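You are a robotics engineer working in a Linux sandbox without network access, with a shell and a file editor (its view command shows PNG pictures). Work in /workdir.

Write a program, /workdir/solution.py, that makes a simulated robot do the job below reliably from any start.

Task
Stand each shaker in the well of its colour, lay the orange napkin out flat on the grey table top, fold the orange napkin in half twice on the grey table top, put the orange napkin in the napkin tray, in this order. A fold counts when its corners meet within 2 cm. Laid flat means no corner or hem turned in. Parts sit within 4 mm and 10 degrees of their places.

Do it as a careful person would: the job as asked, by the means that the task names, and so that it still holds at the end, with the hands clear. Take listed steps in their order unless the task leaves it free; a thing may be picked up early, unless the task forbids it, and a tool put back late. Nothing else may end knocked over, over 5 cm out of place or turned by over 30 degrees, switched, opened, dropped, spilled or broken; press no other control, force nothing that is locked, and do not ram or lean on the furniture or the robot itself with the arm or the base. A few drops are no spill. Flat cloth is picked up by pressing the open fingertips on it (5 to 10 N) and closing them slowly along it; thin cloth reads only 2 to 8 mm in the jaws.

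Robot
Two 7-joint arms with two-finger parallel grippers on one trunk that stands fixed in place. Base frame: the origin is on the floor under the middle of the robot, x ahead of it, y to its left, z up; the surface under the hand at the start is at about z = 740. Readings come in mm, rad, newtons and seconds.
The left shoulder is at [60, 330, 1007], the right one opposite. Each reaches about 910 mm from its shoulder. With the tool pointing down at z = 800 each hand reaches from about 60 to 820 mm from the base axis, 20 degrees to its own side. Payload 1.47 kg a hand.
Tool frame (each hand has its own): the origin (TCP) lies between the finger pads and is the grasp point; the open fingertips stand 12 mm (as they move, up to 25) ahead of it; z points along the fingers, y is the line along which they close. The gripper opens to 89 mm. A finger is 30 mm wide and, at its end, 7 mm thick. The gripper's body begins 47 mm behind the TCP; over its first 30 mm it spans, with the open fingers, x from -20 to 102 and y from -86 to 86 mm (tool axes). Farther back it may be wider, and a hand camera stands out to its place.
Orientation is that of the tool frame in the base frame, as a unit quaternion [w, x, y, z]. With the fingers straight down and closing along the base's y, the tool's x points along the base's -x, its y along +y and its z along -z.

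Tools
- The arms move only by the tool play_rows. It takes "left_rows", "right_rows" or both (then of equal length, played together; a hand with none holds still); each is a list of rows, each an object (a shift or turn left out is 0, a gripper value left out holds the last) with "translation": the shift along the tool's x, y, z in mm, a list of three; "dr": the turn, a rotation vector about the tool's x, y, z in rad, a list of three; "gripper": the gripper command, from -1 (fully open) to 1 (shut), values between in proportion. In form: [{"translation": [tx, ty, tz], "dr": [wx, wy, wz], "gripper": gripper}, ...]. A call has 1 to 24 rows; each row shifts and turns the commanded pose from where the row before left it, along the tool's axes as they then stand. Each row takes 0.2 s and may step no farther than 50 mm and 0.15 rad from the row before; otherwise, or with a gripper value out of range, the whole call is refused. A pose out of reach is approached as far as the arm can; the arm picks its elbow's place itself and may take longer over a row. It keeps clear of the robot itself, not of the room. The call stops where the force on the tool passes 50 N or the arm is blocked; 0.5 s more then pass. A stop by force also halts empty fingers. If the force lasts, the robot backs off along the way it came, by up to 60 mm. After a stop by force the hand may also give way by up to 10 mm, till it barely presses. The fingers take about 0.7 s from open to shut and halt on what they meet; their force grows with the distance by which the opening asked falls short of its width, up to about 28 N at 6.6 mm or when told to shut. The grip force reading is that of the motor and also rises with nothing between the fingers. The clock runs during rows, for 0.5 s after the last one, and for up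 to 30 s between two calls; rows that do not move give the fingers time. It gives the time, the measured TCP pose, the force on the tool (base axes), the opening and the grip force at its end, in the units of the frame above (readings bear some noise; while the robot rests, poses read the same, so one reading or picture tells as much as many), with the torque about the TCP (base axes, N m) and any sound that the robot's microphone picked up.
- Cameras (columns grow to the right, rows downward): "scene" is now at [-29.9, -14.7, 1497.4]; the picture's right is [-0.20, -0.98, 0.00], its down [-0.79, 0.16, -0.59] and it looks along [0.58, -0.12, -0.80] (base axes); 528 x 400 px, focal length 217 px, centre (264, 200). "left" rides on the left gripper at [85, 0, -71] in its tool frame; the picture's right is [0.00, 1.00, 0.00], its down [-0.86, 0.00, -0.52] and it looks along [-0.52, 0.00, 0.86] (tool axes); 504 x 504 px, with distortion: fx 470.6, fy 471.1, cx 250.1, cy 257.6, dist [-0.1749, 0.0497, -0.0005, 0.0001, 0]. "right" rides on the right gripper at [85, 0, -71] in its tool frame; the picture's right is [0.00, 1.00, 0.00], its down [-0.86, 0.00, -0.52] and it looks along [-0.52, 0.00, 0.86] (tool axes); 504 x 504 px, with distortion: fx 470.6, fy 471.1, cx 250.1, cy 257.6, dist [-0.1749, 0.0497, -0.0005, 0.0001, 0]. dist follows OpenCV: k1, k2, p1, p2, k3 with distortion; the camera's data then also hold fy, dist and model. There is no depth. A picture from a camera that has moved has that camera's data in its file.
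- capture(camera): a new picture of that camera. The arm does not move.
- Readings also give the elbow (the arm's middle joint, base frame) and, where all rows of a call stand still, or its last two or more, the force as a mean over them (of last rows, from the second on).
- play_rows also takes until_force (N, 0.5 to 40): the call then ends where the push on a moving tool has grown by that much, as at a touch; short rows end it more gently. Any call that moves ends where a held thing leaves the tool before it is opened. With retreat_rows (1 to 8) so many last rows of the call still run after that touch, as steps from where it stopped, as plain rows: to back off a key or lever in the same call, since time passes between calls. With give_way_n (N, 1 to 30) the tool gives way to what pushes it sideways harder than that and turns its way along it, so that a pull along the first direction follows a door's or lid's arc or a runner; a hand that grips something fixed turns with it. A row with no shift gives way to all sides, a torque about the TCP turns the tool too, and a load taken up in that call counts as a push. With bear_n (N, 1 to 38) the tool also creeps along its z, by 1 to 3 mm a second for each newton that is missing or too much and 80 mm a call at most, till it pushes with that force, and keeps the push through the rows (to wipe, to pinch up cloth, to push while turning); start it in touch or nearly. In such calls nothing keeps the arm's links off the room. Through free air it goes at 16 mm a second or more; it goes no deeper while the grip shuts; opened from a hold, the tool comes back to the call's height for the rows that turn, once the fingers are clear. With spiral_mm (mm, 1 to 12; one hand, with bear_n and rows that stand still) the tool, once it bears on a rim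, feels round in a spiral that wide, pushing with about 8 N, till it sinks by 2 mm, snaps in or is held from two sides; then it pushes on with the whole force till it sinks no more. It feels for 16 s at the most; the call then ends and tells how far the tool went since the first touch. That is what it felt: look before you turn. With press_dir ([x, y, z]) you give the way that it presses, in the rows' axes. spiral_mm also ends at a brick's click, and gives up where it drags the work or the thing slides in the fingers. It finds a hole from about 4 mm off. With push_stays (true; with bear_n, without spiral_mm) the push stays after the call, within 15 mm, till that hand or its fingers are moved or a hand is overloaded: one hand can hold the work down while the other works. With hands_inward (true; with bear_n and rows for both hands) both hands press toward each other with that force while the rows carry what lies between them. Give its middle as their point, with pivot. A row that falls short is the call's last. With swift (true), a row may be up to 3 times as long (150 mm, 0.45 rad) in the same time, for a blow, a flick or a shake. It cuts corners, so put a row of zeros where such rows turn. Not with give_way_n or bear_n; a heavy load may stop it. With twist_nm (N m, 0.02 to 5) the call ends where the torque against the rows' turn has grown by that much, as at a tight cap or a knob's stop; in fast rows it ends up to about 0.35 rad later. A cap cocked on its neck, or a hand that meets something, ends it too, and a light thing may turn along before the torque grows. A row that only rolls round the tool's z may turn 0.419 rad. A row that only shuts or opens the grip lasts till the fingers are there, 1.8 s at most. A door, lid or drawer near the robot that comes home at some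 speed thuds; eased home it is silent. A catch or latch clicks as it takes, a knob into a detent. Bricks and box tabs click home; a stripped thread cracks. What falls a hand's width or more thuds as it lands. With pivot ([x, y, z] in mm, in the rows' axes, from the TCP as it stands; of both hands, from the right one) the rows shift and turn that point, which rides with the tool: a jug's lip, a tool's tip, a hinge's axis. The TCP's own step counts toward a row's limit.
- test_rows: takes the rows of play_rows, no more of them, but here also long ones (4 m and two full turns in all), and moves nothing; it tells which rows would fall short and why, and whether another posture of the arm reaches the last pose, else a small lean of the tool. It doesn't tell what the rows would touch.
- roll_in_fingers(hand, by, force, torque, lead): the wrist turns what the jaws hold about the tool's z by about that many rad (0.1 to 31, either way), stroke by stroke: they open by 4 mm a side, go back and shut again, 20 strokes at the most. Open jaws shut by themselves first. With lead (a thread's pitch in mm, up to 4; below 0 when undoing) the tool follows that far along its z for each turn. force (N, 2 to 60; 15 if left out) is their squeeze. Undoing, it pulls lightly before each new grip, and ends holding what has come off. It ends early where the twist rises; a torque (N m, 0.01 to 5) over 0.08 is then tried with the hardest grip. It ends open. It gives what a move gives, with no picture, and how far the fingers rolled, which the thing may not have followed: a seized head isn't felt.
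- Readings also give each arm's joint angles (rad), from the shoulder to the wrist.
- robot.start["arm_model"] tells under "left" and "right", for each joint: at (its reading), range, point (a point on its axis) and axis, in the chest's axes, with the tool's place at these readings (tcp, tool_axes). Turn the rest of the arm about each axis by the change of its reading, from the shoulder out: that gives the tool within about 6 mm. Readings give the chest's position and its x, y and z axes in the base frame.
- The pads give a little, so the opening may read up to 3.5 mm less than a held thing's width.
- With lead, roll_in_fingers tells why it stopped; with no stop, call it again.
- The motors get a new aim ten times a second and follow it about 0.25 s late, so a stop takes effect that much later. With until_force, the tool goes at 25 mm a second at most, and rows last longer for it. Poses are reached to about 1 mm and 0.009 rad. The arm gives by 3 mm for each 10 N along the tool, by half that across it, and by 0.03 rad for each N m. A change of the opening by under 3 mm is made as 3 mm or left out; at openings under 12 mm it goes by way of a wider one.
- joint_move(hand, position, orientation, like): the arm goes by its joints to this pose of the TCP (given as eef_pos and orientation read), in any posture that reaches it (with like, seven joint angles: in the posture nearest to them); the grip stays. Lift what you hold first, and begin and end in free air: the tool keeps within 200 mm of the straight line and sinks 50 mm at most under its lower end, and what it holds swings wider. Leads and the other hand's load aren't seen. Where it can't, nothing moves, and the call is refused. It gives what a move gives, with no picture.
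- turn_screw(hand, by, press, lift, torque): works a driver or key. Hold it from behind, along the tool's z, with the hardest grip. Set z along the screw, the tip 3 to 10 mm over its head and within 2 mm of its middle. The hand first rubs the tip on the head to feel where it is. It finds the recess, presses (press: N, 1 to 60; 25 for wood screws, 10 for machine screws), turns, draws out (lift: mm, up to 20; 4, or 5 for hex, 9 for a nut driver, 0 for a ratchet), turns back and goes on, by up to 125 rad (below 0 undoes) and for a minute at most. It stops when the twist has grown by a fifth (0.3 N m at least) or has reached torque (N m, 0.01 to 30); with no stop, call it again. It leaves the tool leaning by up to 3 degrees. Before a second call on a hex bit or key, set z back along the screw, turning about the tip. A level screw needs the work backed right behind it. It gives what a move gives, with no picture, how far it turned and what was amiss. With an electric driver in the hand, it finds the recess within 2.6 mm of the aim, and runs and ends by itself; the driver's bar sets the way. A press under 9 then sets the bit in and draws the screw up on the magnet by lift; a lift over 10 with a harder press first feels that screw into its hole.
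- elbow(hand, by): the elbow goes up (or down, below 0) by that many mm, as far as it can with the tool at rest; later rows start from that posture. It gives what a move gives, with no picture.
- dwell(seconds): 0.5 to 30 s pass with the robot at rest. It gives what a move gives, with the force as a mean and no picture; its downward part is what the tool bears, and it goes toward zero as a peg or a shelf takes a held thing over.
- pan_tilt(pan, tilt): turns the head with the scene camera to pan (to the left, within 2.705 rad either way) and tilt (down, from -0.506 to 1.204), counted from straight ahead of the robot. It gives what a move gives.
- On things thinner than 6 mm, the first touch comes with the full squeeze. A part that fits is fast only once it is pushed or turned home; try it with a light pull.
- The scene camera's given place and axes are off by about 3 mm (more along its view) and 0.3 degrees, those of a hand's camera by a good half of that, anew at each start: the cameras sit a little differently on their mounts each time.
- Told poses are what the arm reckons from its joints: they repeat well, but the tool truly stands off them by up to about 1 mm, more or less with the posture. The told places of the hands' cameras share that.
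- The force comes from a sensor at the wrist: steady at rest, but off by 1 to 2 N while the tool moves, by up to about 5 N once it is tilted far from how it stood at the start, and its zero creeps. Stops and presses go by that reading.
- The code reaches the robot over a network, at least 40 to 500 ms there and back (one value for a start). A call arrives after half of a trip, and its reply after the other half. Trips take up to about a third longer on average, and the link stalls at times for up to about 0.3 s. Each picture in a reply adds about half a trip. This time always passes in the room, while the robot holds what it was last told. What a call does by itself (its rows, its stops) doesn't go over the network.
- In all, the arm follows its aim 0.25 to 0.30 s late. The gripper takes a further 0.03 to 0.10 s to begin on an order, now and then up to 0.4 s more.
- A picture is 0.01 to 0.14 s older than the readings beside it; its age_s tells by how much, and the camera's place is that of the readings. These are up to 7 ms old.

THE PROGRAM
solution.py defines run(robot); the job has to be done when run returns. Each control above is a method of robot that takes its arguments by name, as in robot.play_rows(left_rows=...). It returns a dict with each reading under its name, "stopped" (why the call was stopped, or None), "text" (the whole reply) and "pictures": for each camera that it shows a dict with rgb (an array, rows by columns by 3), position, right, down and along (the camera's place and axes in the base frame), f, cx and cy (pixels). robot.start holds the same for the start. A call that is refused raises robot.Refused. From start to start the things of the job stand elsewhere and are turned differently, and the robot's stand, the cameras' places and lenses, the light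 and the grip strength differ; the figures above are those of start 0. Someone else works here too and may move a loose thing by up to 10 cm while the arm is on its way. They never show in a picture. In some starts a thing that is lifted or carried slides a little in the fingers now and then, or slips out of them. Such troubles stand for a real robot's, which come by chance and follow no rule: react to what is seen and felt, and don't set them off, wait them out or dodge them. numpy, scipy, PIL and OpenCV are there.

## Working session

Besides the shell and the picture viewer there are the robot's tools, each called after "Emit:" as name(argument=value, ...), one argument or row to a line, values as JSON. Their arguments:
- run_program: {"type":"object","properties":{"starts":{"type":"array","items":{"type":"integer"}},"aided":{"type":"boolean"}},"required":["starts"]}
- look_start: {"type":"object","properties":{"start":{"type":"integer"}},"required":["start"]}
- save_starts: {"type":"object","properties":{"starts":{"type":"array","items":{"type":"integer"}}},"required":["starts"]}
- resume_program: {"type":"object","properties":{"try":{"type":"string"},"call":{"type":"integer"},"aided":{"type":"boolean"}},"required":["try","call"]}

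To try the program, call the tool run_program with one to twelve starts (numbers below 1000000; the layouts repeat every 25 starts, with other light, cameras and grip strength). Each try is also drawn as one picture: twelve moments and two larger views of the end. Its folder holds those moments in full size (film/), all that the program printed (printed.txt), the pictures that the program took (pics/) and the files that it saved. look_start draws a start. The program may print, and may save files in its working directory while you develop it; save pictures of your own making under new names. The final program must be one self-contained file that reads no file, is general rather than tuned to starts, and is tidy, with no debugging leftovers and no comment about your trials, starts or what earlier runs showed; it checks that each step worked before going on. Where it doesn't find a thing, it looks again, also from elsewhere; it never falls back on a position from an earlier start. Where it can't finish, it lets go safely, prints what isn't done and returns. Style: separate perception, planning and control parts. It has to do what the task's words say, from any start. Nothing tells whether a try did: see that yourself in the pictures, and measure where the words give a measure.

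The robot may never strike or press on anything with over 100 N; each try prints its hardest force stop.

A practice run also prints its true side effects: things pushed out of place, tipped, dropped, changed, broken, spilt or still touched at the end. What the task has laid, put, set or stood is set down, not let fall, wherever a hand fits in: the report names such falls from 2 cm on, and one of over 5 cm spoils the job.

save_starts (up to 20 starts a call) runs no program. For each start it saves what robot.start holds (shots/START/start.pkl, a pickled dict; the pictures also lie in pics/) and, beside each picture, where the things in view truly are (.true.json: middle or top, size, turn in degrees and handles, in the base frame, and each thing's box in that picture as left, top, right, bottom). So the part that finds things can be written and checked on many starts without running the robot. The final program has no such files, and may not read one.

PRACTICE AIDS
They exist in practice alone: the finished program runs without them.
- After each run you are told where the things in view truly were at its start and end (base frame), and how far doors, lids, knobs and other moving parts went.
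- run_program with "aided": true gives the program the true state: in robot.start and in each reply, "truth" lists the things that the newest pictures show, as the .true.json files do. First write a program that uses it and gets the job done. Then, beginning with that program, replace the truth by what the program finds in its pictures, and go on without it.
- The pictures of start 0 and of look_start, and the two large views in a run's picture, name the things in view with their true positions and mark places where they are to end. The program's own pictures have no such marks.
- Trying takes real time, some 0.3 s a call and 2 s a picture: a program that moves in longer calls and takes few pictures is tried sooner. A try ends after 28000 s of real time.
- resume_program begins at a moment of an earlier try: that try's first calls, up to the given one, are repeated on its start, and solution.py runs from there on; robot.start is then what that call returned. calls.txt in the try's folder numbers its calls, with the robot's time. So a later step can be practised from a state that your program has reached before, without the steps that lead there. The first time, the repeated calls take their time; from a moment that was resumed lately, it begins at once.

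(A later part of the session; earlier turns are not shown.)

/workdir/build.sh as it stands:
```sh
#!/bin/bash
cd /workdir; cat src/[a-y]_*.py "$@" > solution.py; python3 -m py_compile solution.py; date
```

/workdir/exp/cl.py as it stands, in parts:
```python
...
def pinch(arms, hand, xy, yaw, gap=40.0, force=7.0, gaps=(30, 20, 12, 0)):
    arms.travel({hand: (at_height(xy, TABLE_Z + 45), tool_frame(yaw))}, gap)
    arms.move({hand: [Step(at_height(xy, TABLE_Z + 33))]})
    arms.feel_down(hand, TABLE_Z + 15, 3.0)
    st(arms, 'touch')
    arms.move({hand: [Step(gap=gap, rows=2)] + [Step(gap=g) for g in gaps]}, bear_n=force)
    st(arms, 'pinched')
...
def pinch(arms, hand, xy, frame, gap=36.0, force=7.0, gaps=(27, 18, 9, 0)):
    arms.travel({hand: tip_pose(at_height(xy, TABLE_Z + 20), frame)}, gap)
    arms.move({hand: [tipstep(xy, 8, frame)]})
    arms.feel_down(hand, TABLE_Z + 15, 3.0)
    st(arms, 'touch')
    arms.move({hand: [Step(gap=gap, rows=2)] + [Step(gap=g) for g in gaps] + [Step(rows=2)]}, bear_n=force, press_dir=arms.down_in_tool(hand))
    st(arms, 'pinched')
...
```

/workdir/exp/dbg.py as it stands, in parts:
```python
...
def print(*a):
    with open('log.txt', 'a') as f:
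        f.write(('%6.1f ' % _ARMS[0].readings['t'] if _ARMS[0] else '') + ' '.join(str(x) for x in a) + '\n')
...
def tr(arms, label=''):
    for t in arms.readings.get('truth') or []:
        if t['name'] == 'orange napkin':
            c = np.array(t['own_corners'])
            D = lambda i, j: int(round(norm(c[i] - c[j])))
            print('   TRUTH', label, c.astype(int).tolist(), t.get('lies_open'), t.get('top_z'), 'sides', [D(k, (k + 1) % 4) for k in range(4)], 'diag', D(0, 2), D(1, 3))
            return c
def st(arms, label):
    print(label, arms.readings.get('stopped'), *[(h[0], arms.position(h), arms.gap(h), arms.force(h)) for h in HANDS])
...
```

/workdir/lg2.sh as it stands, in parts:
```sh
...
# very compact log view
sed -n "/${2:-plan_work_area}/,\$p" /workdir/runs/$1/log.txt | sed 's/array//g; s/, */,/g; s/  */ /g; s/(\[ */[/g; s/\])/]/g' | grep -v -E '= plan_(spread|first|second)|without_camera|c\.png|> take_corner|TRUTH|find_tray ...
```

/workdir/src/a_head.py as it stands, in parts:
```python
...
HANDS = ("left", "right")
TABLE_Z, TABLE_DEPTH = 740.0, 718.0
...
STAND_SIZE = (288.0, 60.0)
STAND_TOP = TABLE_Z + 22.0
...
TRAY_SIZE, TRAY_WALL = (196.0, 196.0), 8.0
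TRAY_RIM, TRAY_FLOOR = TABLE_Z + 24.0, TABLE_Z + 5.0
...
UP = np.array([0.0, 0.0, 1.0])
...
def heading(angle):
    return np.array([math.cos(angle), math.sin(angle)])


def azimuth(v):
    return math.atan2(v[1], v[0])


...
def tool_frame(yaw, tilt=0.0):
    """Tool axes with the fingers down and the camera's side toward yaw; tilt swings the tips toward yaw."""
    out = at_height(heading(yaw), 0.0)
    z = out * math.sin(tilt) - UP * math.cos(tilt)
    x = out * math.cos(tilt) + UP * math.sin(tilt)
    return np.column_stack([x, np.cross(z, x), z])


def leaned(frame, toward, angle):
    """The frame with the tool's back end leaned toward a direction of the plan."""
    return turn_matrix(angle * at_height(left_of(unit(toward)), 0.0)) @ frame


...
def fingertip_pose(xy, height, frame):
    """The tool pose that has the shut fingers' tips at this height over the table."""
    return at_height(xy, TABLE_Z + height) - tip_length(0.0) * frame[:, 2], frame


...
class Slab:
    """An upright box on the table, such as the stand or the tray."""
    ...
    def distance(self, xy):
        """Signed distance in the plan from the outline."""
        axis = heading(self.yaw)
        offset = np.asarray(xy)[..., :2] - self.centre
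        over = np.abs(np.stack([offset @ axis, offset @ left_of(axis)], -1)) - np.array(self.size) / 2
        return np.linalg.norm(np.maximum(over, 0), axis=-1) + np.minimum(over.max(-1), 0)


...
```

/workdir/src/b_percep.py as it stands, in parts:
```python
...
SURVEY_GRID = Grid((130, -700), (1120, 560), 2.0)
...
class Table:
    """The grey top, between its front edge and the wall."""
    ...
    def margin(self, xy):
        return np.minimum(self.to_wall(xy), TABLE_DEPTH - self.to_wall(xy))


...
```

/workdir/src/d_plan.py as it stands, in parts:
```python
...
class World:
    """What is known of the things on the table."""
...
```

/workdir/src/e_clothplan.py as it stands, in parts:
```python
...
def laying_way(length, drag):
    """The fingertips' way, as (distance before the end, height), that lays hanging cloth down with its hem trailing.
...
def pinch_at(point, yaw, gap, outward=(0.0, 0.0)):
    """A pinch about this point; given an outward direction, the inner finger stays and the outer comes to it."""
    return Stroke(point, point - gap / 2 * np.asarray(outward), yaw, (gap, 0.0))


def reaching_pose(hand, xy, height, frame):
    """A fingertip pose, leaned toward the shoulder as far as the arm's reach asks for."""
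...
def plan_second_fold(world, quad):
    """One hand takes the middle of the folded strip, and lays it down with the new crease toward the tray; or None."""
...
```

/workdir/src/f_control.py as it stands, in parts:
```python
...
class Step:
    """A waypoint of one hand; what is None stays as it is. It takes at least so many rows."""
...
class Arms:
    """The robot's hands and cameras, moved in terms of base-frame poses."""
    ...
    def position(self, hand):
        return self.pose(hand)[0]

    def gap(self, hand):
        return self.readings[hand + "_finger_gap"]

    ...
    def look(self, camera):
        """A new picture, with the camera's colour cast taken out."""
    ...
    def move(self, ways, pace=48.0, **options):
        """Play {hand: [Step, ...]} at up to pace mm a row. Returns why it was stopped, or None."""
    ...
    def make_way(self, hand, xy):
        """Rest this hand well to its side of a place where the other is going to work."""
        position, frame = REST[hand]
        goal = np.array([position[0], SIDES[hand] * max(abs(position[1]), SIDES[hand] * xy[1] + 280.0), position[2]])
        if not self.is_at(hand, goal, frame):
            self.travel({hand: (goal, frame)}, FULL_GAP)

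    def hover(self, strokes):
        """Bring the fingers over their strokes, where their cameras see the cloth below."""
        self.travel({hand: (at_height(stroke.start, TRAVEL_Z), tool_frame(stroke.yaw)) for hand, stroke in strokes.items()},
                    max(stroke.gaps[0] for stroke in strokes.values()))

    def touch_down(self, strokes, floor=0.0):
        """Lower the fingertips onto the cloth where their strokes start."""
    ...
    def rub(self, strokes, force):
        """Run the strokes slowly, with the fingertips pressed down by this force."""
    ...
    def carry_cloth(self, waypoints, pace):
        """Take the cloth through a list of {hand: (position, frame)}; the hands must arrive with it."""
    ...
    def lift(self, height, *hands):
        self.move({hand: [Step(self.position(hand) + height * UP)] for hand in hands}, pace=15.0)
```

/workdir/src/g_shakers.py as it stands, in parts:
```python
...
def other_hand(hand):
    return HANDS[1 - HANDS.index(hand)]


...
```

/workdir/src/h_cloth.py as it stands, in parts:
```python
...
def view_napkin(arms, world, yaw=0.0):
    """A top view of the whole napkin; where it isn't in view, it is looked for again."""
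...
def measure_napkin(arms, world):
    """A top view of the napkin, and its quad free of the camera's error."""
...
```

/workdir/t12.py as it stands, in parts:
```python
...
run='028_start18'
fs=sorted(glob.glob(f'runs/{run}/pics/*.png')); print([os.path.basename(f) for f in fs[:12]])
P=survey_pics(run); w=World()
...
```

View /workdir/m0.png

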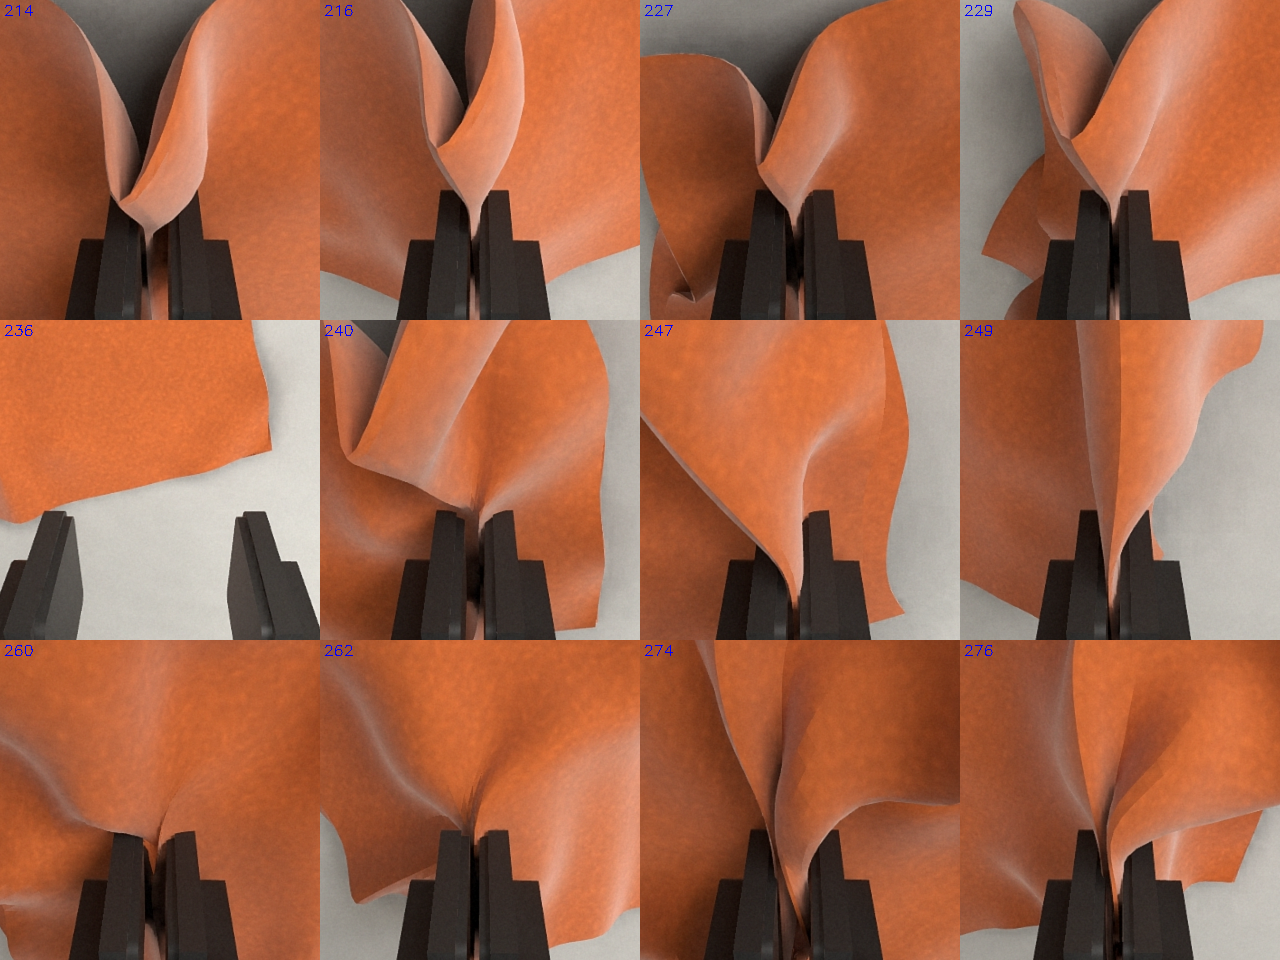

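```bash
cd /workdir; python3 -c "import mujoco" 2>&1 | tail -1; for e in 5 6 7 8 9; do echo "## e$e"; cat exp/e$e.py; done | cut -c1-170; for r in 011 012 013 016 020 021 022 023; do echo == $r; cat runs/${r}_start2/printed.txt runs/${r}_start2/log.txt 2>/dev/null | sed 's/array//g; s/, */,/g; s/  */ /g' | cut -c1-170 | tail -9; done
```

```text
## e5
def run(robot):
    arms = Arms(robot)
    n = view(arms, 'right', (350, -350), 'v0.png', 1200)
    T = tr(arms)
    c0, c1 = near(n, T[0]), near(n, T[1])
    arms.travel({'right': camera_pose((400, -560, 1200))})
    y0 = yaw_for(c0.outward, 0.0)
    p0, p1 = c0.tip - 18 * c0.outward, c1.tip - 18 * c1.outward
    pinch(arms, 'left', p0, tool_frame(y0))
    y1 = yaw_for(c1.outward, 0.0)
    away = unit(c0.tip - c1.tip)
    arms.move({'left': [tipstep(p0, 6, tool_frame(y0)), tipstep(p0, 10, lean(tool_frame(y0), away, 0.55))]}, pace=25)
    st(arms, 'leaned')
    pinch(arms, 'right', p1, tool_frame(y1))
    arms.look('scene'); tr(arms)
    mid = (p0 + p1) / 2
    arms.move({'left': [tipstep(p0 + 30 * away, 40, lean(tool_frame(y0), away, 0.55))], 'right': [tipstep(p1 - 10 * away, 40, tool_frame(y1))]}, pace=25)
    mid = np.array([400.0, -150.0])
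    arms.move({'left': [Step(at_height(mid + [0, 110], 1090), tool_frame(math.radians(45)))], 'right': [Step(at_height(mid - [0, 110], 1090), tool_frame(math.radians(-45)
    st(arms, 'lifted')
    arms.look('scene'); tr(arms)
    for k in range(8):
        arms.move({'left': [Step(at_height(mid + [0, 115 + 4 * k], 1090)), Step(rows=3)], 'right': [Step(at_height(mid - [0, 115 + 4 * k], 1090)), Step(rows=3)]}, pace=30
        st(arms, 'stretch')
        if arms.force('right')[1] - arms.force('left')[1] > 4: break
    arms.look('scene'); tr(arms)
    arms.look('left'); arms.look('right')
## e6
def both(x, y, h, sep, yaw=45):
    return {'left': tipstep((x, y + sep / 2), h, tool_frame(math.radians(yaw))), 'right': tipstep((x, y - sep / 2), h, tool_frame(math.radians(-yaw)))}
def play(arms, seq, pace, **k):
    return arms.move({h: [s[h] for s in seq] for h in seq[0]}, pace=pace, **k)
def run(robot):
    arms = Arms(robot)
    y = -80
    play(arms, [both(540, y, 260, 240)], 30)
    arms.look('scene'); tr(arms)
    play(arms, [both(530, y, 235, 240), both(330, y, 30, 240), both(290, y, 4, 240)], 20)
    st(arms, 'laid')
    arms.look('scene'); tr(arms)
    arms.look('left'); arms.look('right')
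    arms.move({h: [Step(gap=18), Step(gap=40)] for h in HANDS})
    st(arms, 'open')
    arms.look('left'); arms.look('right'); tr(arms)
    arms.move({h: [Step(arms.position(h) + 40 * UP)] for h in HANDS}, pace=15)
    arms.rest('left')
    view(arms, 'right', (410, y), 'v1.png')
## e7
def run(robot):
    arms = Arms(robot)
    f = tool_frame(math.radians(45))
    p = np.array([276., -198.])
    arms.travel({'right': tip_pose(at_height(p, 765), f)}, 0.0)
    arms.look('right')
    arms.feel_down('right', 755, 3.0)
    arms.move({'right': [Step(rows=6)]}, bear_n=10.0)
    st(arms, 'press')
    arms.look('right'); tr(arms, 'pressing')
    arms.move({'right': [tipstep(p, 25, f), Step(rows=3)]})
    arms.look('right'); tr(arms, 'after press')
    # stretch with open fingers
    f = tool_frame(math.radians(45))
    p = np.array([260., 49.]) - 17 * heading(math.radians(135))
    arms.travel({'left': tip_pose(at_height(p, 765), f)}, 20.0)
    arms.look('left')
    arms.feel_down('left', 755, 3.0)
    arms.move({'left': [Step(rows=2), Step(arms.position('left')[:3] + 5 * at_height(heading(math.radians(135)), 0), gap=30.0, rows=3), Step(arms.position('left')[:3] + 1
    st(arms, 'stretch')
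    arms.look('left'); tr(arms, 'stretching')
    arms.move({'left': [Step(arms.position('left') + 25 * UP), Step(rows=3)]})
    arms.look('left'); tr(arms, 'after stretch')
    arms.rest('left')
    view(arms, 'right', (400, -80), 'v1.png')
## e8
def run(robot):
    arms = Arms(robot)
    c0, c1, c2, c3 = np.array([[252., 53], [262, -211], [529, -211], [519, 62]])
    R = math.radians
    A, B = (c0 + c3) / 2 - [0, 17], (c1 + c2) / 2 + [0, 17]
    yaw = azimuth(A - B)
    pinch3(arms, {'left': (A, yaw), 'right': (B, yaw - math.pi)})
    arms.look('left'); arms.look('right'); tr(arms, 'pinched')
    if min(arms.gap(h) for h in HANDS) < 0.7: return
    fw = left_of(unit(A - B))
    def at(s, h, roll=0.0):
        return {'left': tipstep(A + s * fw, h, lean(tool_frame(yaw), fw, roll)), 'right': tipstep(B + s * fw, h, lean(tool_frame(yaw - math.pi), fw, roll))}
    play(arms, [at(0, 135), at(-70, 135)], 20)
    arms.look('scene'); arms.look('left'); tr(arms, 'lifted')
    play(arms, [at(-50, 112), at(-20, 98), at(70, 20, 0.4), at(85, 7, 0.6)], 16)
    st(arms, 'laid')
    arms.look('left'); arms.look('right'); tr(arms, 'laid')
    arms.move({h: [Step(gap=14), Step(rows=2)] for h in HANDS})
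    play(arms, [at(115, 20, 0.6), at(125, 60, 0.6)], 10)
    arms.look('left'); arms.look('right'); tr(arms, 'opened')
    arms.rest('left')
    view(arms, 'right', (360, -80), 'v1.png', 1150)
## e9
def run(robot):
    arms = Arms(robot)
    c0, c1, c2, c3 = np.array([[252., 53], [262, -211], [529, -211], [519, 62]])
    R = math.radians
    trial(arms, 'left', c3 - (16 + 22) * heading(R(45)), R(-45), 44.0)
    trial(arms, 'left', (c3 + c0) / 2 - [0, 8 + 25], R(0), 50.0)
    arms.rest('left')
    trial(arms, 'right', c2 + [-8 - 20, 18], R(-90), 40.0)
    trial(arms, 'right', (c1 + c2) / 2 + [0, 8 + 16], R(0), 32.0, rows=2)
    trial(arms, 'right', (c3 + c2) / 2 - [18, 0], R(0), 40.0)
    view(arms, 'right', (400, -80), 'v1.png', 1200)
== 011
stretch t=195.9 None ('l',([ 399.7,-35.4,1099.5]),1.2,([ 0.1,0. ,-0.5])) ('r',([ 400.4,-265. ,1100.1]),0.0,([-0.2,-0.1,-0.5]))
stretch t=197.6 None ('l',([ 400.6,-30.3,1100.4]),1.2,([-0.2,-0.3,-0.6])) ('r',([ 399.4,-269.9,1100. ]),0.0,([-0.5,-0.2,-0.4]))
stretch t=199.3 None ('l',([ 400.2,-25. ,1099.2]),1.2,([-0.1,-0.1,-0.5])) ('r',([ 400.1,-274.8,1100.4]),0.0,([-0.5,-0.1,-0.5]))
stretch t=201.0 None ('l',([ 399.8,-19.9,1100.3]),1.2,([-0.1,-0.1,-0.3])) ('r',([ 400.4,-279.8,1099.4]),0.0,([-0.3,-0.1,-0.5]))
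stretch t=202.7 None ('l',([ 399.5,-14.6,1100.2]),1.2,([ 0. ,-0.1,-0.5])) ('r',([ 399.5,-285.1,1100.3]),0.0,([ 0. ,0.2,-0.4]))
stretch t=204.4 None ('l',([ 400. ,-10.5,1100.1]),1.2,([-0.3,-0.3,-0.5])) ('r',([ 400. ,-289.9,1099.9]),0.0,([-0.2,-0.2,-0.4]))
stretch t=206.1 None ('l',([ 400.4,-4.9,1099.9]),1.2,([-0.1,0.2,-0.4])) ('r',([ 400.3,-295.3,1100.1]),0.0,([-0.4,0. ,-0.3]))
stretch t=207.8 None ('l',([ 400.3,0.4,1099.9]),1.2,([-0.1,0. ,-0.8])) ('r',([ 399.3,-299.6,1100.1]),0.0,([-0.2,0. ,-0.5]))
TRUTH t=208 [[390.0,-24.0,1069.0],[371.0,1.0,802.0],[356.0,-100.0,741.0],[388.0,66.0,844.0]] 0.14 1077.0 {}
== 012
pinched t=186.8 None ('l',([ 295.3,-281.1,767.9]),1.6,([-0.4,-0.1,-0.4])) ('r',([ 282.9,-410.8,766.8]),2.0,([-1.7,-0.7,9.7]))
TRUTH t=187 [[277.0,-287.0,741.0],[266.0,-409.0,747.0],[402.0,-436.0,741.0],[396.0,-255.0,741.0]] 0.39 791.0 {}
lifted t=192.4 None ('l',([ 399.3,-40.5,1089.9]),1.6,([-0.2,0. ,-0.8])) ('r',([ 400.5,-260. ,1089.6]),2.0,([-0.4,0.1,-0.8]))
TRUTH t=192 [[380.0,-38.0,1064.0],[389.0,-250.0,1070.0],[408.0,-291.0,838.0],[433.0,-28.0,844.0]] 0.21 1075.0 {}
stretch t=194.6 None ('l',([ 401.1,-34.4,1089.8]),1.6,([ 0. ,-0.1,-0.4])) ('r',([ 399.8,-264.3,1089.5]),2.0,([-0.3,0.2,-0.5]))
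stretch t=196.4 None ('l',([ 399.4,-31.4,1089.6]),1.6,([-0.1,-0.4,-0.4])) ('r',([ 400.2,-269.9,1090.6]),2.0,([-0.6,0.1,-0.6]))
stretch t=198.1 None ('l',([ 399.8,-27.2,1090.1]),1.6,([ 0.1,-1.8,-0.5])) ('r',([ 399.6,-272.2,1089.6]),2.0,([-0.4,1.6,-0.4]))
stretch t=199.8 None ('l',([ 400.2,-24.9,1089.9]),1.6,([-0.2,-5.7,-0.4])) ('r',([ 400.7,-275.3,1090.3]),2.0,([-0.1,5. ,-0.2]))
TRUTH t=200 [[380.0,-24.0,1060.0],[389.0,-265.0,1071.0],[414.0,-279.0,836.0],[427.0,-18.0,844.0]] 0.19 1076.0 {}
== 013
TRUTH t=204 [[520.0,45.0,999.0],[528.0,-192.0,1005.0],[546.0,-208.0,770.0],[559.0,54.0,780.0]] 0.17 1011.0 {}
laid t=209.5 None ('l',([291.6,41.1,767.7]),1.6,([ 0. ,-0.6,0. ])) ('r',([ 290.8,-201.4,768.7]),2.0,([-0.4,0.4,-0.3]))
TRUTH t=210 [[272.0,44.0,741.0],[280.0,-190.0,750.0],[529.0,-210.0,741.0],[519.0,62.0,744.0]] 0.94 756.0 {}
open t=212.9 None ('l',([292. ,41.1,767.9]),39.6,([-0.2,-0.2,-0.3])) ('r',([ 291.2,-201.2,768. ]),40.0,([-0.5,-0.1,-0.5]))
TRUTH t=213 [[262.0,48.0,741.0],[267.0,-204.0,748.0],[529.0,-211.0,741.0],[519.0,62.0,744.0]] 0.96 753.0 {}
TRUTH v1.png t=222 [[260.0,49.0,741.0],[267.0,-204.0,748.0],[529.0,-211.0,741.0],[519.0,62.0,744.0]] 0.97 753.0 {}
 corners [(([ 529.,-207.]),-44,1.0),(([519. ,65.4]),45,0.99)] 72717.0
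== 016
touch t=259.4 stopped in row 4 (left hand): the force on the tool changed by as much as was asked; the commanded pose now lies on the row's line,as far along as the tool 
pinched t=263.3 None ('l',([281.1,24.2,765.9]),0.0,([-1. ,1.1,7.6])) ('r',([ 285.3,-194.2,785.1]),27.6,([-0.5,0.4,-0.6]))
touch t=267.2 stopped in row 4 (right hand): the force on the tool changed by as much as was asked; the commanded pose now lies on the row's line,as far along as the tool
pinched t=271.1 None ('l',([280.8,24.3,767. ]),0.0,([ 0. ,-0.1,-0.5])) ('r',([ 297.4,-192.8,765.6]),2.0,([-1.2,0.9,3.9]))
TRUTH pinched t=272 [[246.0,43.0,741.0],[284.0,-213.0,741.0],[525.0,-217.0,741.0],[515.0,56.0,744.0]] 0.94 761.0 {}
== 020
pinched t=304.4 None ('l',([ 363.7,400.3,1125.5]),88.8,([ 0. ,-0.4,-0.6])) ('r',([367.8,-70.5,767.2]),5.2,([-1. ,-0.6,7.6]))
TRUTH pinched t=304 [[426.0,48.0,741.0],[444.0,-181.0,741.0],[454.0,-185.0,748.0],[436.0,45.0,743.0]] 0.43 775.0 {}
TRUTH lifted t=308 [[424.0,23.0,751.0],[434.0,0.0,755.0],[451.0,-9.0,758.0],[432.0,29.0,755.0]] 0.08 889.0 {}
laid t=313.4 None ('l',([ 363.8,400.2,1125.5]),88.8,([-0.3,-0.1,-0.6])) ('r',([ 366.7,-166.5,772.1]),3.2,([-0.1,0.5,-0.6]))
TRUTH laid t=313 [[435.0,-36.0,748.0],[437.0,-44.0,747.0],[454.0,-50.0,741.0],[439.0,-36.0,752.0]] 0.24 775.0 {}
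TRUTH opened t=318 [[435.0,-36.0,748.0],[437.0,-44.0,747.0],[454.0,-50.0,741.0],[439.0,-36.0,752.0]] 0.26 771.0 {}
TRUTH v1.png t=321 [[435.0,-36.0,748.0],[437.0,-44.0,747.0],[454.0,-50.0,741.0],[439.0,-36.0,752.0]] 0.26 771.0 {}
 corners [(([ 309.3,-159.5]),-136,0.57),(([ 441.5,-172.4]),-44,0.85),(([306.9,-26. ]),131,1.0)] 19346.0
== 021
pinched t=337.7 None ('l',([ 363.7,400.4,1125.5]),88.8,([-0.1,-0.1,-0.8])) ('r',([ 369.3,-145.2,767.4]),6.0,([-0.6,1.5,6.5]))
TRUTH pinched t=338 [[418.0,-40.0,749.0],[422.0,-46.0,747.0],[440.0,-50.0,741.0],[422.0,-44.0,753.0]] 0.21 780.0 {}
TRUTH lifted t=341 [[382.0,-68.0,795.0],[420.0,-106.0,794.0],[436.0,-114.0,791.0],[412.0,-63.0,818.0]] 0.11 948.0 {}
TRUTH over t=346 [[703.0,-374.0,793.0],[681.0,-414.0,793.0],[673.0,-428.0,791.0],[707.0,-403.0,817.0]] 0.09 945.0 {}
laid t=350.8 None ('l',([ 363.8,400.5,1125.4]),88.8,([-0.2,-0.2,-0.8])) ('r',([ 531.4,-360.5,778.7]),3.2,([-0.1,1.1,1.6]))
TRUTH laid t=351 [[662.0,-381.0,754.0],[656.0,-411.0,751.0],[653.0,-427.0,746.0],[645.0,-407.0,754.0]] 0.24 789.0 {}
TRUTH opened t=356 [[602.0,-376.0,754.0],[594.0,-405.0,751.0],[591.0,-421.0,746.0],[585.0,-401.0,754.0]] 0.19 841.0 {}
TRUTH v1.png t=360 [[586.0,-374.0,753.0],[579.0,-404.0,751.0],[578.0,-418.0,746.0],[571.0,-395.0,754.0]] 0.25 783.0 {}
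 corners [(([ 436.2,-291.2]),161,0.61),(([ 457.4,-423.8]),-127,1.0),(([ 576.2,-416.6]),-50,0.51),(([ 569.8,-275.3]),51,0.85)] 19984.0
== 022
TRUTH pinched t=334 [[420.0,-53.0,741.0],[424.0,-58.0,741.0],[439.0,-61.0,740.0],[423.0,-52.0,743.0]] 0.21 779.0 {}
TRUTH lifted t=337 [[391.0,-101.0,910.0],[450.0,-117.0,748.0],[466.0,-125.0,753.0],[375.0,-99.0,903.0]] 0.16 936.0 {}
TRUTH over t=341 [[516.0,-330.0,914.0],[516.0,-253.0,747.0],[528.0,-266.0,758.0],[526.0,-304.0,906.0]] 0.17 939.0 {}
laid t=346.5 None ('l',([ 363.6,400.6,1125.7]),88.8,([-0.3,-0.3,-0.7])) ('r',([ 622. ,-403.6,777.7]),2.4,([-0.2,0.4,0. ]))
TRUTH laid t=346 [[620.0,-441.0,746.0],[514.0,-272.0,770.0],[522.0,-279.0,750.0],[639.0,-421.0,749.0]] 0.31 788.0 {}
unpinched t=358.5 None ('l',([ 363.7,400.6,1125.7]),88.8,([-0.2,-0.3,-1. ])) ('r',([ 622. ,-403.8,767. ]),59.6,([-0.8,0.7,3. ]))
TRUTH opened t=358 [[640.0,-459.0,745.0],[516.0,-274.0,768.0],[523.0,-280.0,749.0],[659.0,-441.0,747.0]] 0.33 787.0 {}
TRUTH v1.png t=366 [[648.0,-460.0,747.0],[516.0,-274.0,768.0],[523.0,-281.0,749.0],[657.0,-437.0,757.0]] 0.34 786.0 {}
 corners [(([ 649.7,-463. ]),-50,0.46),(([ 413.5,-319.9]),-168,0.65)] 27227.0
== 023
pinched t=337.3 None ('l',([ 363.6,400.5,1125.7]),88.8,([-0.2,-0.4,-0.8])) ('r',([ 380.6,-150.2,767. ]),8.0,([-1.6,-0.4,8.8]))
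TRUTH pinched t=337 [[436.0,-41.0,749.0],[438.0,-49.0,747.0],[455.0,-55.0,741.0],[442.0,-53.0,751.0]] 0.22 775.0 {}
TRUTH before t=343 [[371.0,-313.0,751.0],[377.0,-310.0,747.0],[385.0,-294.0,741.0],[393.0,-315.0,748.0]] 0.2 811.0 {}
laid t=347.0 None ('l',([ 363.6,400.6,1125.7]),88.8,([-0.1,0. ,-0.8])) ('r',([ 637.1,-368.6,778. ]),4.4,([-1.9,0.6,5.8]))
TRUTH laid t=347 [[516.0,-326.0,756.0],[522.0,-321.0,752.0],[524.0,-304.0,746.0],[535.0,-326.0,753.0]] 0.23 779.0 {}
TRUTH opened t=351 [[518.0,-326.0,755.0],[524.0,-322.0,752.0],[526.0,-305.0,746.0],[529.0,-323.0,754.0]] 0.25 781.0 {}
TRUTH v1.png t=357 [[518.0,-326.0,755.0],[524.0,-322.0,752.0],[526.0,-305.0,746.0],[529.0,-323.0,754.0]] 0.25 781.0 {}
 corners [(([ 523.6,-444.1]),-130,0.71),(([ 669.7,-311.7]),29,0.95),(([ 528.9,-301. ]),127,0.34)] 19606.0
```

```bash
cd /workdir; grep -n -E " (313|318|319|32[0-9])\.. s" runs/030_start2/calls.txt; cat > exp/e15.py <<'EOF'
SPY = False
def corners_now(arms, label):
    c = tr(arms, label)
def fold2(arms, world, quad, grip, hang, hand='right', lean=0.45, beyond=28.0, low=8.0):
    fold = plan_second_fold(world, quad)
    (hand, pinch), = fold.pinches.items()
    arms.make_way(other_hand(hand), quad.centre)
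    arms.hover(fold.pinches)
    grip(arms, hand, pinch)
    ahead = heading(azimuth(fold.lead) + fold.turn)
    def poses(point, height, turn, lean=0.0):
        return {hand: reaching_pose(hand, point, height, leaned(tool_frame(pinch.yaw + turn), ahead, lean))}
    way = [poses(fold.end - before * ahead, max(height, low), fold.turn, lean * np.interp(height, (0, 25, 55), (1, 0.67, 0))) for before, height in laying_way(hang, 50.0)]
    arms.carry_cloth([poses(pinch.start, hang + 15.0, 0.0), way[0]], 20.0)
    arms.look(hand); tr(arms, 'hang')
    arms.carry_cloth(way[1:], 16.0)
    arms.look(hand); tr(arms, 'laid')
    leaving = [poses(fold.end + b * ahead, height, fold.turn, lean) for b, height in ((beyond, 22.0), (beyond + 8, 60.0))]
    arms.move({hand: [Step(gap=18.0), Step(rows=2), *(Step(*w[hand]) for w in leaving)]}, pace=10.0)
    world.napkin, world.folds = fold.end - 40 * ahead, 2
    view_napkin(arms, world)
def regrip(lift, gap, tips):
    def grip(arms, hand, pinch):
        s = {hand: pinch}
        arms.touch_down(s); arms.rub(s, 8.0)
        arms.lift(lift, hand); arms.look(hand); tr(arms, 'lifted')
        frame = tool_frame(pinch.yaw)
        arms.move({hand: [Step(gap=14.0), Step(gap=gap)]})
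        arms.look(hand)
        arms.move({hand: [Step(*fingertip_pose(pinch.start, tips, frame)), Step(rows=2)]}, pace=12.0)
        arms.look(hand)
        arms.move({hand: [*(Step(arms.position(hand) + 0.02 * k * UP, gap=gap * (1 - k / 7)) for k in range(1, 8)), Step(rows=4)]})
        st(arms, 'regripped'); arms.look(hand); tr(arms, 'regripped')
    return grip
def quick(robot, tray=(590., -370.)):
    arms, world = Arms(robot), World()
    world.table = Table(heading(0.0), 222.0); world.tray = Slab(np.array(tray), 0.0, TRAY_SIZE, TRAY_RIM)
    world.stand = Slab(np.array([673., -102]), -1.59, STAND_SIZE, STAND_TOP)
    world.bare = np.minimum(world.table.margin(SURVEY_GRID.xy), world.tray.distance(SURVEY_GRID.xy))
    world.napkin, world.folds = np.array([400., -108]), 1
    world.work_area = Slab(np.array([410., -108]), 0.0, (273, 273), TABLE_Z)
    arms.tints = {h: np.ones(3, np.float32) for h in HANDS}; arms.tints = {}
    return arms, world
def run(robot):
    arms, world = quick(robot)
    napkin, quad = measure_napkin(arms, world)
    print(quad)
    fold2(arms, world, quad, regrip(30, 56, 6), 98.0, lean=0.6, beyond=45.0)
EOF
./build.sh exp/dbg.py exp/e15.py
```

```text
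162:162 313.2 s play_rows
163:163 313.6 s capture
164:164 318.6 s play_rows
165:165 319.0 s capture
166:166 322.3 s play_rows
167:167 322.7 s capture
168:168 324.6 s play_rows
169:169 326.5 s play_rows
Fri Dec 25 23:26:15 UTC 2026
```

Emit:
resume_program(
  try="030_start2",
  call=165,
  aided=true,
)

```text
start 2: the program ran to its end; ended at 371 s after 23 calls; force stops 0; side effects: none; picture: runs/031_start2/film.png
truly, at the start (base frame, mm): cruet stand middle [673.0, -102.0, 751.0], turned -91.0 degrees; paprika shaker middle [475.0, 7.0, 772.0], turned -10.0 degrees; garlic shaker middle [466.0, -67.0, 772.0], turned 72.0 degrees; parsley shaker middle [473.0, -139.0, 772.0], turned -88.0 degrees; pepper shaker middle [772.0, -175.0, 772.0], turned 21.0 degrees; sea salt shaker middle [578.0, -206.0, 772.0], turned -91.0 degrees; orange napkin middle [344.0, -351.0, 756.0], its own corners [[287.0, -282.0, 742.0], [277.0, -430.0, 743.0], [402.0, -436.0, 741.0], [391.0, -257.0, 741.0]], 36% lying open; grey table top top [580.0, 175.0, 740.0], turned 90.0 degrees; napkin tray top [590.0, -370.0, 745.0], turned -90.0 degrees; napkin tray middle [590.0, -370.0, 752.0], turned -90.0 degrees; teal t-shirt middle [491.0, 310.0, 742.0], its own corners (two of the hem, then the upper outer ends) [[259.0, 144.0, 742.0], [259.0, 477.0, 742.0], [606.0, 563.0, 743.0], [606.0, 58.0, 743.0]], the middle of its top edge [694.0, 310.0, 742.0], 100% lying open
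truly, at the end (base frame, mm): cruet stand middle [673.0, -102.0, 751.0], turned -91.0 degrees; paprika shaker middle [675.0, 10.0, 780.0], turned 11.0 degrees; garlic shaker middle [674.0, -47.0, 780.0], turned 94.0 degrees; parsley shaker middle [673.0, -103.0, 780.0], turned -43.0 degrees; pepper shaker middle [673.0, -158.0, 780.0], turned 75.0 degrees; sea salt shaker middle [671.0, -214.0, 780.0], turned -34.0 degrees; orange napkin middle [366.0, -368.0, 749.0], its own corners [[330.0, -295.0, 742.0], [334.0, -294.0, 747.0], [237.0, -389.0, 741.0], [352.0, -297.0, 740.0]], 33% lying open; grey table top top [580.0, 175.0, 740.0], turned 90.0 degrees; napkin tray top [608.0, -370.0, 745.0], turned -90.0 degrees; teal t-shirt middle [491.0, 310.0, 742.0], its own corners (two of the hem, then the upper outer ends) [[259.0, 144.0, 742.0], [259.0, 477.0, 742.0], [606.0, 563.0, 743.0], [606.0, 58.0, 743.0]], the middle of its top edge [694.0, 310.0, 742.0], 100% lying open
```

```bash
cd /workdir; cat > last.sh <<'EOF'
#!/bin/bash
# show the last run's log and its last hand pictures
cd /workdir; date; d=$(ls -d runs/* | tail -1); echo $d
sed 's/array//g; s/, */,/g; s/  */ /g; s/(\[ */[/g; s/\])/]/g' $d/log.txt | grep -v -E "= plan_|without_cam" | sed -E 's/ mid \[.*//' | cut -c1-200 | tail -${2:-20}
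python3 - $d ${1:-8} <<'PY'
import sys,glob,cv2,numpy as np,os
fs=sorted(glob.glob(sys.argv[1]+'/pics/*.png'))[-int(sys.argv[2]):]
ims=[]
for f in fs:
    im=cv2.imread(f); im=im[90:430,82:422].copy() if im.shape[0]>450 else cv2.resize(im[60:330,130:400],(340,340))
    cv2.putText(im,os.path.basename(f)[:-4],(3,15),0,.5,(255,0,0),1); ims.append(cv2.resize(im,(300,300),interpolation=cv2.INTER_AREA))
while len(ims)%4: ims.append(np.zeros_like(ims[0]))
cv2.imwrite('m0.png',np.vstack([np.hstack(ims[i:i+4]) for i in range(0,len(ims),4)]))
PY
EOF
chmod +x last.sh; ./last.sh 7
```

```text
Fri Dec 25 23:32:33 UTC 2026
runs/031_start2
 323.2 n0323.png area 0.502 len [137.1 276. 134. 271.2] gaps [6.6 0.8 0.4 0.5] rag 5.4 rum 0
 323.2 TRUTH [[345,28,741],[348,-241,746],[349,-248,741],[346,25,741]] 0.5 754.0 sides [269,9,273,3] diag 276 266
 327.8 n0327.png area 0.501 len [136.8 275.7 133.9 271.1] gaps [6.6 0.8 0.5 0.2] rag 5.4 rum 0
 327.8 TRUTH [[345,28,741],[348,-241,746],[349,-248,741],[346,25,741]] 0.5 754.0 sides [269,9,273,3] diag 276 266
 327.8 Quad(corners=[[ 343.8,-246.2],
 [ 480.8,-245.8],
 [ 480.2,30.1],
 [ 346.4,24.9]])
 339.3 rub ('r',(40.0,0.0),[413.6,-108.1,765.9],2.0,[0.2,0.6,9.1])
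 340.6 TRUTH lifted [[339,2,741],[350,-221,746],[351,-238,741],[353,25,741]] 0.46 783.0 sides [223,18,263,27] diag 240 246
 350.6 regripped None ('l',[364.2,399.6,1126.4],88.8,[0. ,-0.3,-0.6]) ('r',[412.7,-109.5,770.8],2.0,[-0.5,0.5,-0.5])
 350.6 TRUTH regripped [[340,5,741],[349,-224,746],[351,-242,741],[354,30,741]] 0.48 764.0 sides [229,19,272,29] diag 247 254
 356.5 carry ('r',[0.2,-0.1,0.2],2.0)
 356.5 TRUTH hang [[253,-298,741],[239,-331,741],[209,-397,740],[343,-315,741]] 0.2 870.0 sides [36,73,157,92] diag 108 105
 361.9 carry ('r',[0.8,0.2,1.1],2.0)
 361.9 TRUTH laid [[329,-296,741],[335,-295,748],[237,-389,741],[352,-297,740]] 0.32 773.0 sides [9,136,147,23] diag 131 19
 370.3 n0370.png area 0.313 len [128.7 227.8 173.8 172.6] gaps [13.4 18.1 70. 7.8] rag 30.6 rum 2300
 370.3 TRUTH [[330,-295,742],[334,-294,747],[237,-389,741],[352,-297,740]] 0.33 774.0 sides [6,136,147,22] diag 132 20
```

View /workdir/m0.png

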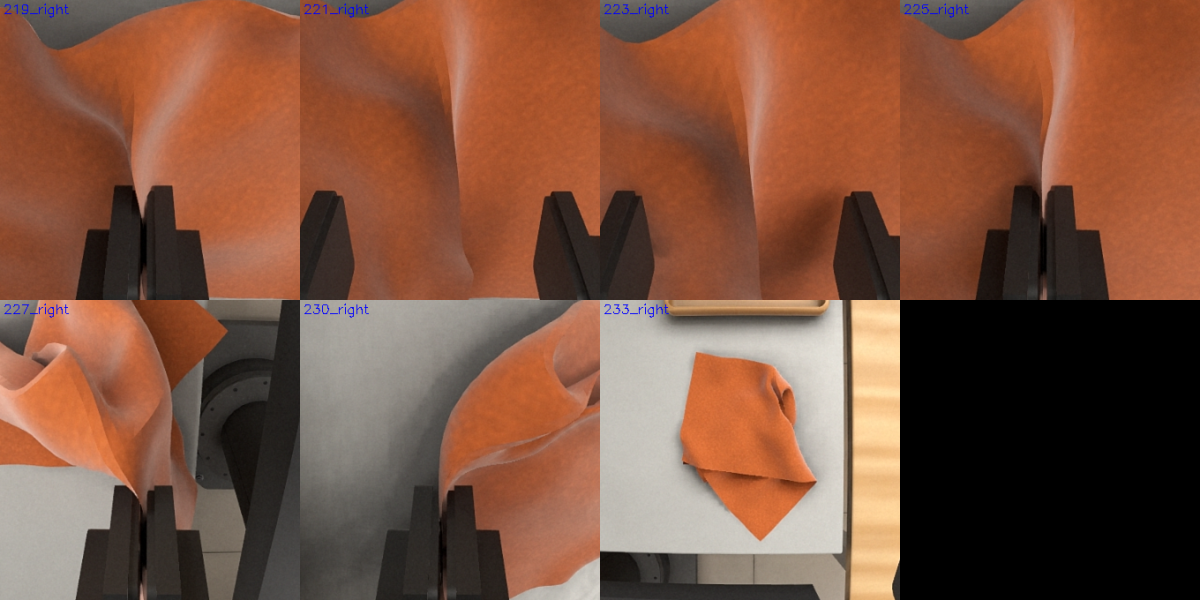

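```bash
cd /workdir; cat > exp/q.py <<'EOF'
import os
SPY = False
RUN = int(os.path.basename(os.getcwd())[:3]) if os.path.basename(os.getcwd())[:3].isdigit() else 0
def quick(robot, tray=(590., -370.)):
    arms, world = Arms(robot), World()
    world.table = Table(heading(0.0), 222.0); world.tray = Slab(np.array(tray), 0.0, TRAY_SIZE, TRAY_RIM)
    world.stand = Slab(np.array([673., -102]), -1.59, STAND_SIZE, STAND_TOP)
    world.bare = np.minimum(world.table.margin(SURVEY_GRID.xy), world.tray.distance(SURVEY_GRID.xy))
    world.napkin, world.folds = np.array([400., -108]), 1
    world.work_area = Slab(np.array([410., -108]), 0.0, (273, 273), TABLE_Z)
    arms.tints = {h: np.ones(3, np.float32) for h in HANDS}
    return arms, world
def snap(arms, hand, label):
    arms.look(hand); print(label, 'gap', arms.gap(hand)); tr(arms, label)
EOF
cat > exp/e16.py <<'EOF'
def run(robot):
    arms, world = quick(robot)
    hand, y = 'right', -109.3
    def pinch(x, gap, force=8.0, first=False):
        s = {hand: pinch_at(np.array([x, y]), 0.0, gap)}
        if first: arms.hover(s)
        arms.touch_down(s); arms.rub(s, force); snap(arms, hand, 'pinch %d' % x)
    def release(rise=0.0):
        if rise:
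            arms.move({hand: [Step(arms.position(hand) + rise * UP), Step(arms.position(hand) + 3 * UP)]}, pace=12.0)
        arms.move({hand: [Step(gap=16.0), Step(arms.position(hand) + 35 * UP)]}, pace=15.0)
    v = RUN - 32
    if v == 0:
        pinch(463.5, 40, first=True); release(); snap(arms, hand, 'released'); pinch(413, 46)
    if v == 1:
        pinch(463.5, 40, first=True); arms.lift(60, hand); snap(arms, hand, 'up'); arms.move({hand: [Step(arms.position(hand) - 35 * UP)]}, pace=12.0); release(); snap(arms, hand, 'released'); pinch(413, 56)
    if v == 2:
        y -= 7; pinch(413, 46, first=True)
    arms.lift(120, hand); arms.move({hand: [Step(rows=5)]}); snap(arms, hand, 'hang'); arms.look('scene')
EOF
./build.sh exp/dbg.py exp/q.py exp/e16.py
cat > last.sh <<'EOF'
#!/bin/bash
# last.sh nruns npics nlines: logs and last pictures of the last runs
cd /workdir; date; ds=$(ls -d runs/* | tail -${1:-1})
for d in $ds; do echo $d; sed 's/array//g; s/, */,/g; s/  */ /g; s/(\[ */[/g; s/\])/]/g' $d/log.txt | grep -v -E "= plan_|without_cam| rub " | sed -E 's/ mid \[.*//' | cut -c1-200 | tail -${3:-20}; done
python3 - ${2:-4} $ds <<'PY'
import sys,glob,cv2,numpy as np,os
n=int(sys.argv[1]); rows=[]; W=min(n,6); S=300 if W<=4 else 250
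for d in sys.argv[2:]:
    fs=[f for f in sorted(glob.glob(d+'/pics/*.png'))][-n:]
    ims=[]
    for f in fs:
        im=cv2.imread(f); im=im[70:430,72:432].copy() if im.shape[0]>450 else cv2.resize(im[130:310,174:354],(360,360),interpolation=cv2.INTER_CUBIC)
        cv2.putText(im,d[5:8]+' '+os.path.basename(f)[:-4],(3,15),0,.5,(255,0,0),1); ims.append(cv2.resize(im,(S,S),interpolation=cv2.INTER_AREA))
    while len(ims)%W: ims.append(np.zeros_like(ims[0]))
    rows+=[np.hstack(ims[i:i+W]) for i in range(0,len(ims),W)]
cv2.imwrite('m0.png',np.vstack(rows))
PY
EOF
```

```text
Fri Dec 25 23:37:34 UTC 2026
```

Emit:
resume_program(
  try="030_start2",
  call=165,
  aided=true,
)

```text
start 2: the program ran to its end; ended at 348 s after 15 calls; force stops 0; side effects: table napkin is still touched; picture: runs/032_start2/film.png
truly, at the start (base frame, mm): cruet stand middle [673.0, -102.0, 751.0], turned -91.0 degrees; paprika shaker middle [475.0, 7.0, 772.0], turned -10.0 degrees; garlic shaker middle [466.0, -67.0, 772.0], turned 72.0 degrees; parsley shaker middle [473.0, -139.0, 772.0], turned -88.0 degrees; pepper shaker middle [772.0, -175.0, 772.0], turned 21.0 degrees; sea salt shaker middle [578.0, -206.0, 772.0], turned -91.0 degrees; orange napkin middle [344.0, -351.0, 756.0], its own corners [[287.0, -282.0, 742.0], [277.0, -430.0, 743.0], [402.0, -436.0, 741.0], [391.0, -257.0, 741.0]], 36% lying open; grey table top top [580.0, 175.0, 740.0], turned 90.0 degrees; napkin tray top [590.0, -370.0, 745.0], turned -90.0 degrees; napkin tray middle [590.0, -370.0, 752.0], turned -90.0 degrees; teal t-shirt middle [491.0, 310.0, 742.0], its own corners (two of the hem, then the upper outer ends) [[259.0, 144.0, 742.0], [259.0, 477.0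, 742.0], [606.0, 563.0, 743.0], [606.0, 58.0, 743.0]], the middle of its top edge [694.0, 310.0, 742.0], 100% lying open
truly, at the end (base frame, mm): cruet stand middle [673.0, -102.0, 751.0], turned -91.0 degrees; paprika shaker middle [675.0, 10.0, 780.0], turned 11.0 degrees; garlic shaker middle [674.0, -47.0, 780.0], turned 94.0 degrees; parsley shaker middle [673.0, -103.0, 780.0], turned -43.0 degrees; orange napkin middle [428.0, -106.0, 805.0], its own corners [[378.0, -67.0, 741.0], [401.0, -148.0, 743.0], [407.0, -154.0, 741.0], [405.0, -56.0, 741.0]], 14% lying open; grey table top top [580.0, 175.0, 740.0], turned 90.0 degrees; napkin tray top [590.0, -370.0, 745.0], turned -90.0 degrees; napkin tray middle [590.0, -370.0, 752.0], turned -90.0 degrees; teal t-shirt middle [491.0, 310.0, 742.0], its own corners (two of the hem, then the upper outer ends) [[259.0, 144.0, 742.0], [259.0, 477.0, 742.0], [606.0, 563.0, 743.0], [606.0, 58.0, 743.0]], the middle of its top edge [694.0, 310.0, 742.0], 100% lying open
```

Emit:
resume_program(
  try="030_start2",
  call=165,
  aided=true,
)

```text
start 2: the program ran to its end; ended at 353 s after 18 calls; force stops 0; side effects: table napkin is still touched; picture: runs/033_start2/film.png
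truly, at the start (base frame, mm): cruet stand middle [673.0, -102.0, 751.0], turned -91.0 degrees; paprika shaker middle [475.0, 7.0, 772.0], turned -10.0 degrees; garlic shaker middle [466.0, -67.0, 772.0], turned 72.0 degrees; parsley shaker middle [473.0, -139.0, 772.0], turned -88.0 degrees; pepper shaker middle [772.0, -175.0, 772.0], turned 21.0 degrees; sea salt shaker middle [578.0, -206.0, 772.0], turned -91.0 degrees; orange napkin middle [344.0, -351.0, 756.0], its own corners [[287.0, -282.0, 742.0], [277.0, -430.0, 743.0], [402.0, -436.0, 741.0], [391.0, -257.0, 741.0]], 36% lying open; grey table top top [580.0, 175.0, 740.0], turned 90.0 degrees; napkin tray top [590.0, -370.0, 745.0], turned -90.0 degrees; napkin tray middle [590.0, -370.0, 752.0], turned -90.0 degrees; teal t-shirt middle [491.0, 310.0, 742.0], its own corners (two of the hem, then the upper outer ends) [[259.0, 144.0, 742.0], [259.0, 477.0, 742.0], [606.0, 563.0, 743.0], [606.0, 58.0, 743.0]], the middle of its top edge [694.0, 310.0, 742.0], 100% lying open
truly, at the end (base frame, mm): cruet stand middle [673.0, -102.0, 751.0], turned -91.0 degrees; paprika shaker middle [675.0, 10.0, 780.0], turned 11.0 degrees; garlic shaker middle [674.0, -47.0, 780.0], turned 94.0 degrees; parsley shaker middle [673.0, -103.0, 780.0], turned -43.0 degrees; orange napkin middle [418.0, -106.0, 811.0], its own corners [[354.0, -95.0, 754.0], [383.0, -125.0, 751.0], [367.0, -137.0, 741.0], [365.0, -84.0, 741.0]], 10% lying open; grey table top top [580.0, 175.0, 740.0], turned 90.0 degrees; napkin tray top [590.0, -370.0, 745.0], turned -90.0 degrees; napkin tray middle [590.0, -370.0, 752.0], turned -90.0 degrees; teal t-shirt middle [491.0, 310.0, 742.0], its own corners (two of the hem,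 then the upper outer ends) [[259.0, 144.0, 742.0], [259.0, 477.0, 742.0], [606.0, 563.0, 743.0], [606.0, 58.0, 743.0]], the middle of its top edge [694.0, 310.0, 742.0], 100% lying open
```

Emit:
resume_program(
  try="030_start2",
  call=165,
  aided=true,
)

```text
start 2: the program ran to its end; ended at 341 s after 9 calls; force stops 0; side effects: table napkin is still touched; picture: runs/034_start2/film.png
truly, at the start (base frame, mm): cruet stand middle [673.0, -102.0, 751.0], turned -91.0 degrees; paprika shaker middle [475.0, 7.0, 772.0], turned -10.0 degrees; garlic shaker middle [466.0, -67.0, 772.0], turned 72.0 degrees; parsley shaker middle [473.0, -139.0, 772.0], turned -88.0 degrees; pepper shaker middle [772.0, -175.0, 772.0], turned 21.0 degrees; sea salt shaker middle [578.0, -206.0, 772.0], turned -91.0 degrees; orange napkin middle [344.0, -351.0, 756.0], its own corners [[287.0, -282.0, 742.0], [277.0, -430.0, 743.0], [402.0, -436.0, 741.0], [391.0, -257.0, 741.0]], 36% lying open; grey table top top [580.0, 175.0, 740.0], turned 90.0 degrees; napkin tray top [590.0, -370.0, 745.0], turned -90.0 degrees; napkin tray middle [590.0, -370.0, 752.0], turned -90.0 degrees; teal t-shirt middle [491.0, 310.0, 742.0], its own corners (two of the hem, then the upper outer ends) [[259.0, 144.0, 742.0], [259.0, 477.0, 742.0], [606.0, 563.0, 743.0], [606.0, 58.0, 743.0]], the middle of its top edge [694.0, 310.0, 742.0], 100% lying open
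truly, at the end (base frame, mm): cruet stand middle [673.0, -102.0, 751.0], turned -91.0 degrees; paprika shaker middle [675.0, 10.0, 780.0], turned 11.0 degrees; garlic shaker middle [674.0, -47.0, 780.0], turned 94.0 degrees; parsley shaker middle [673.0, -103.0, 780.0], turned -43.0 degrees; orange napkin middle [413.0, -109.0, 775.0], its own corners [[346.0, -51.0, 741.0], [370.0, -141.0, 742.0], [392.0, -240.0, 741.0], [379.0, 21.0, 741.0]], 34% lying open; grey table top top [580.0, 175.0, 740.0], turned 90.0 degrees; napkin tray top [590.0, -370.0, 745.0], turned -90.0 degrees; napkin tray middle [590.0, -370.0, 752.0], turned -90.0 degrees; teal t-shirt middle [491.0, 310.0, 742.0], its own corners (two of the hem, then the upper outer ends) [[259.0, 144.0, 742.0], [259.0, 477.0, 742.0], [606.0, 563.0, 743.0], [606.0, 58.0, 743.0]], the middle of its top edge [694.0, 310.0, 742.0], 100% lying open
```

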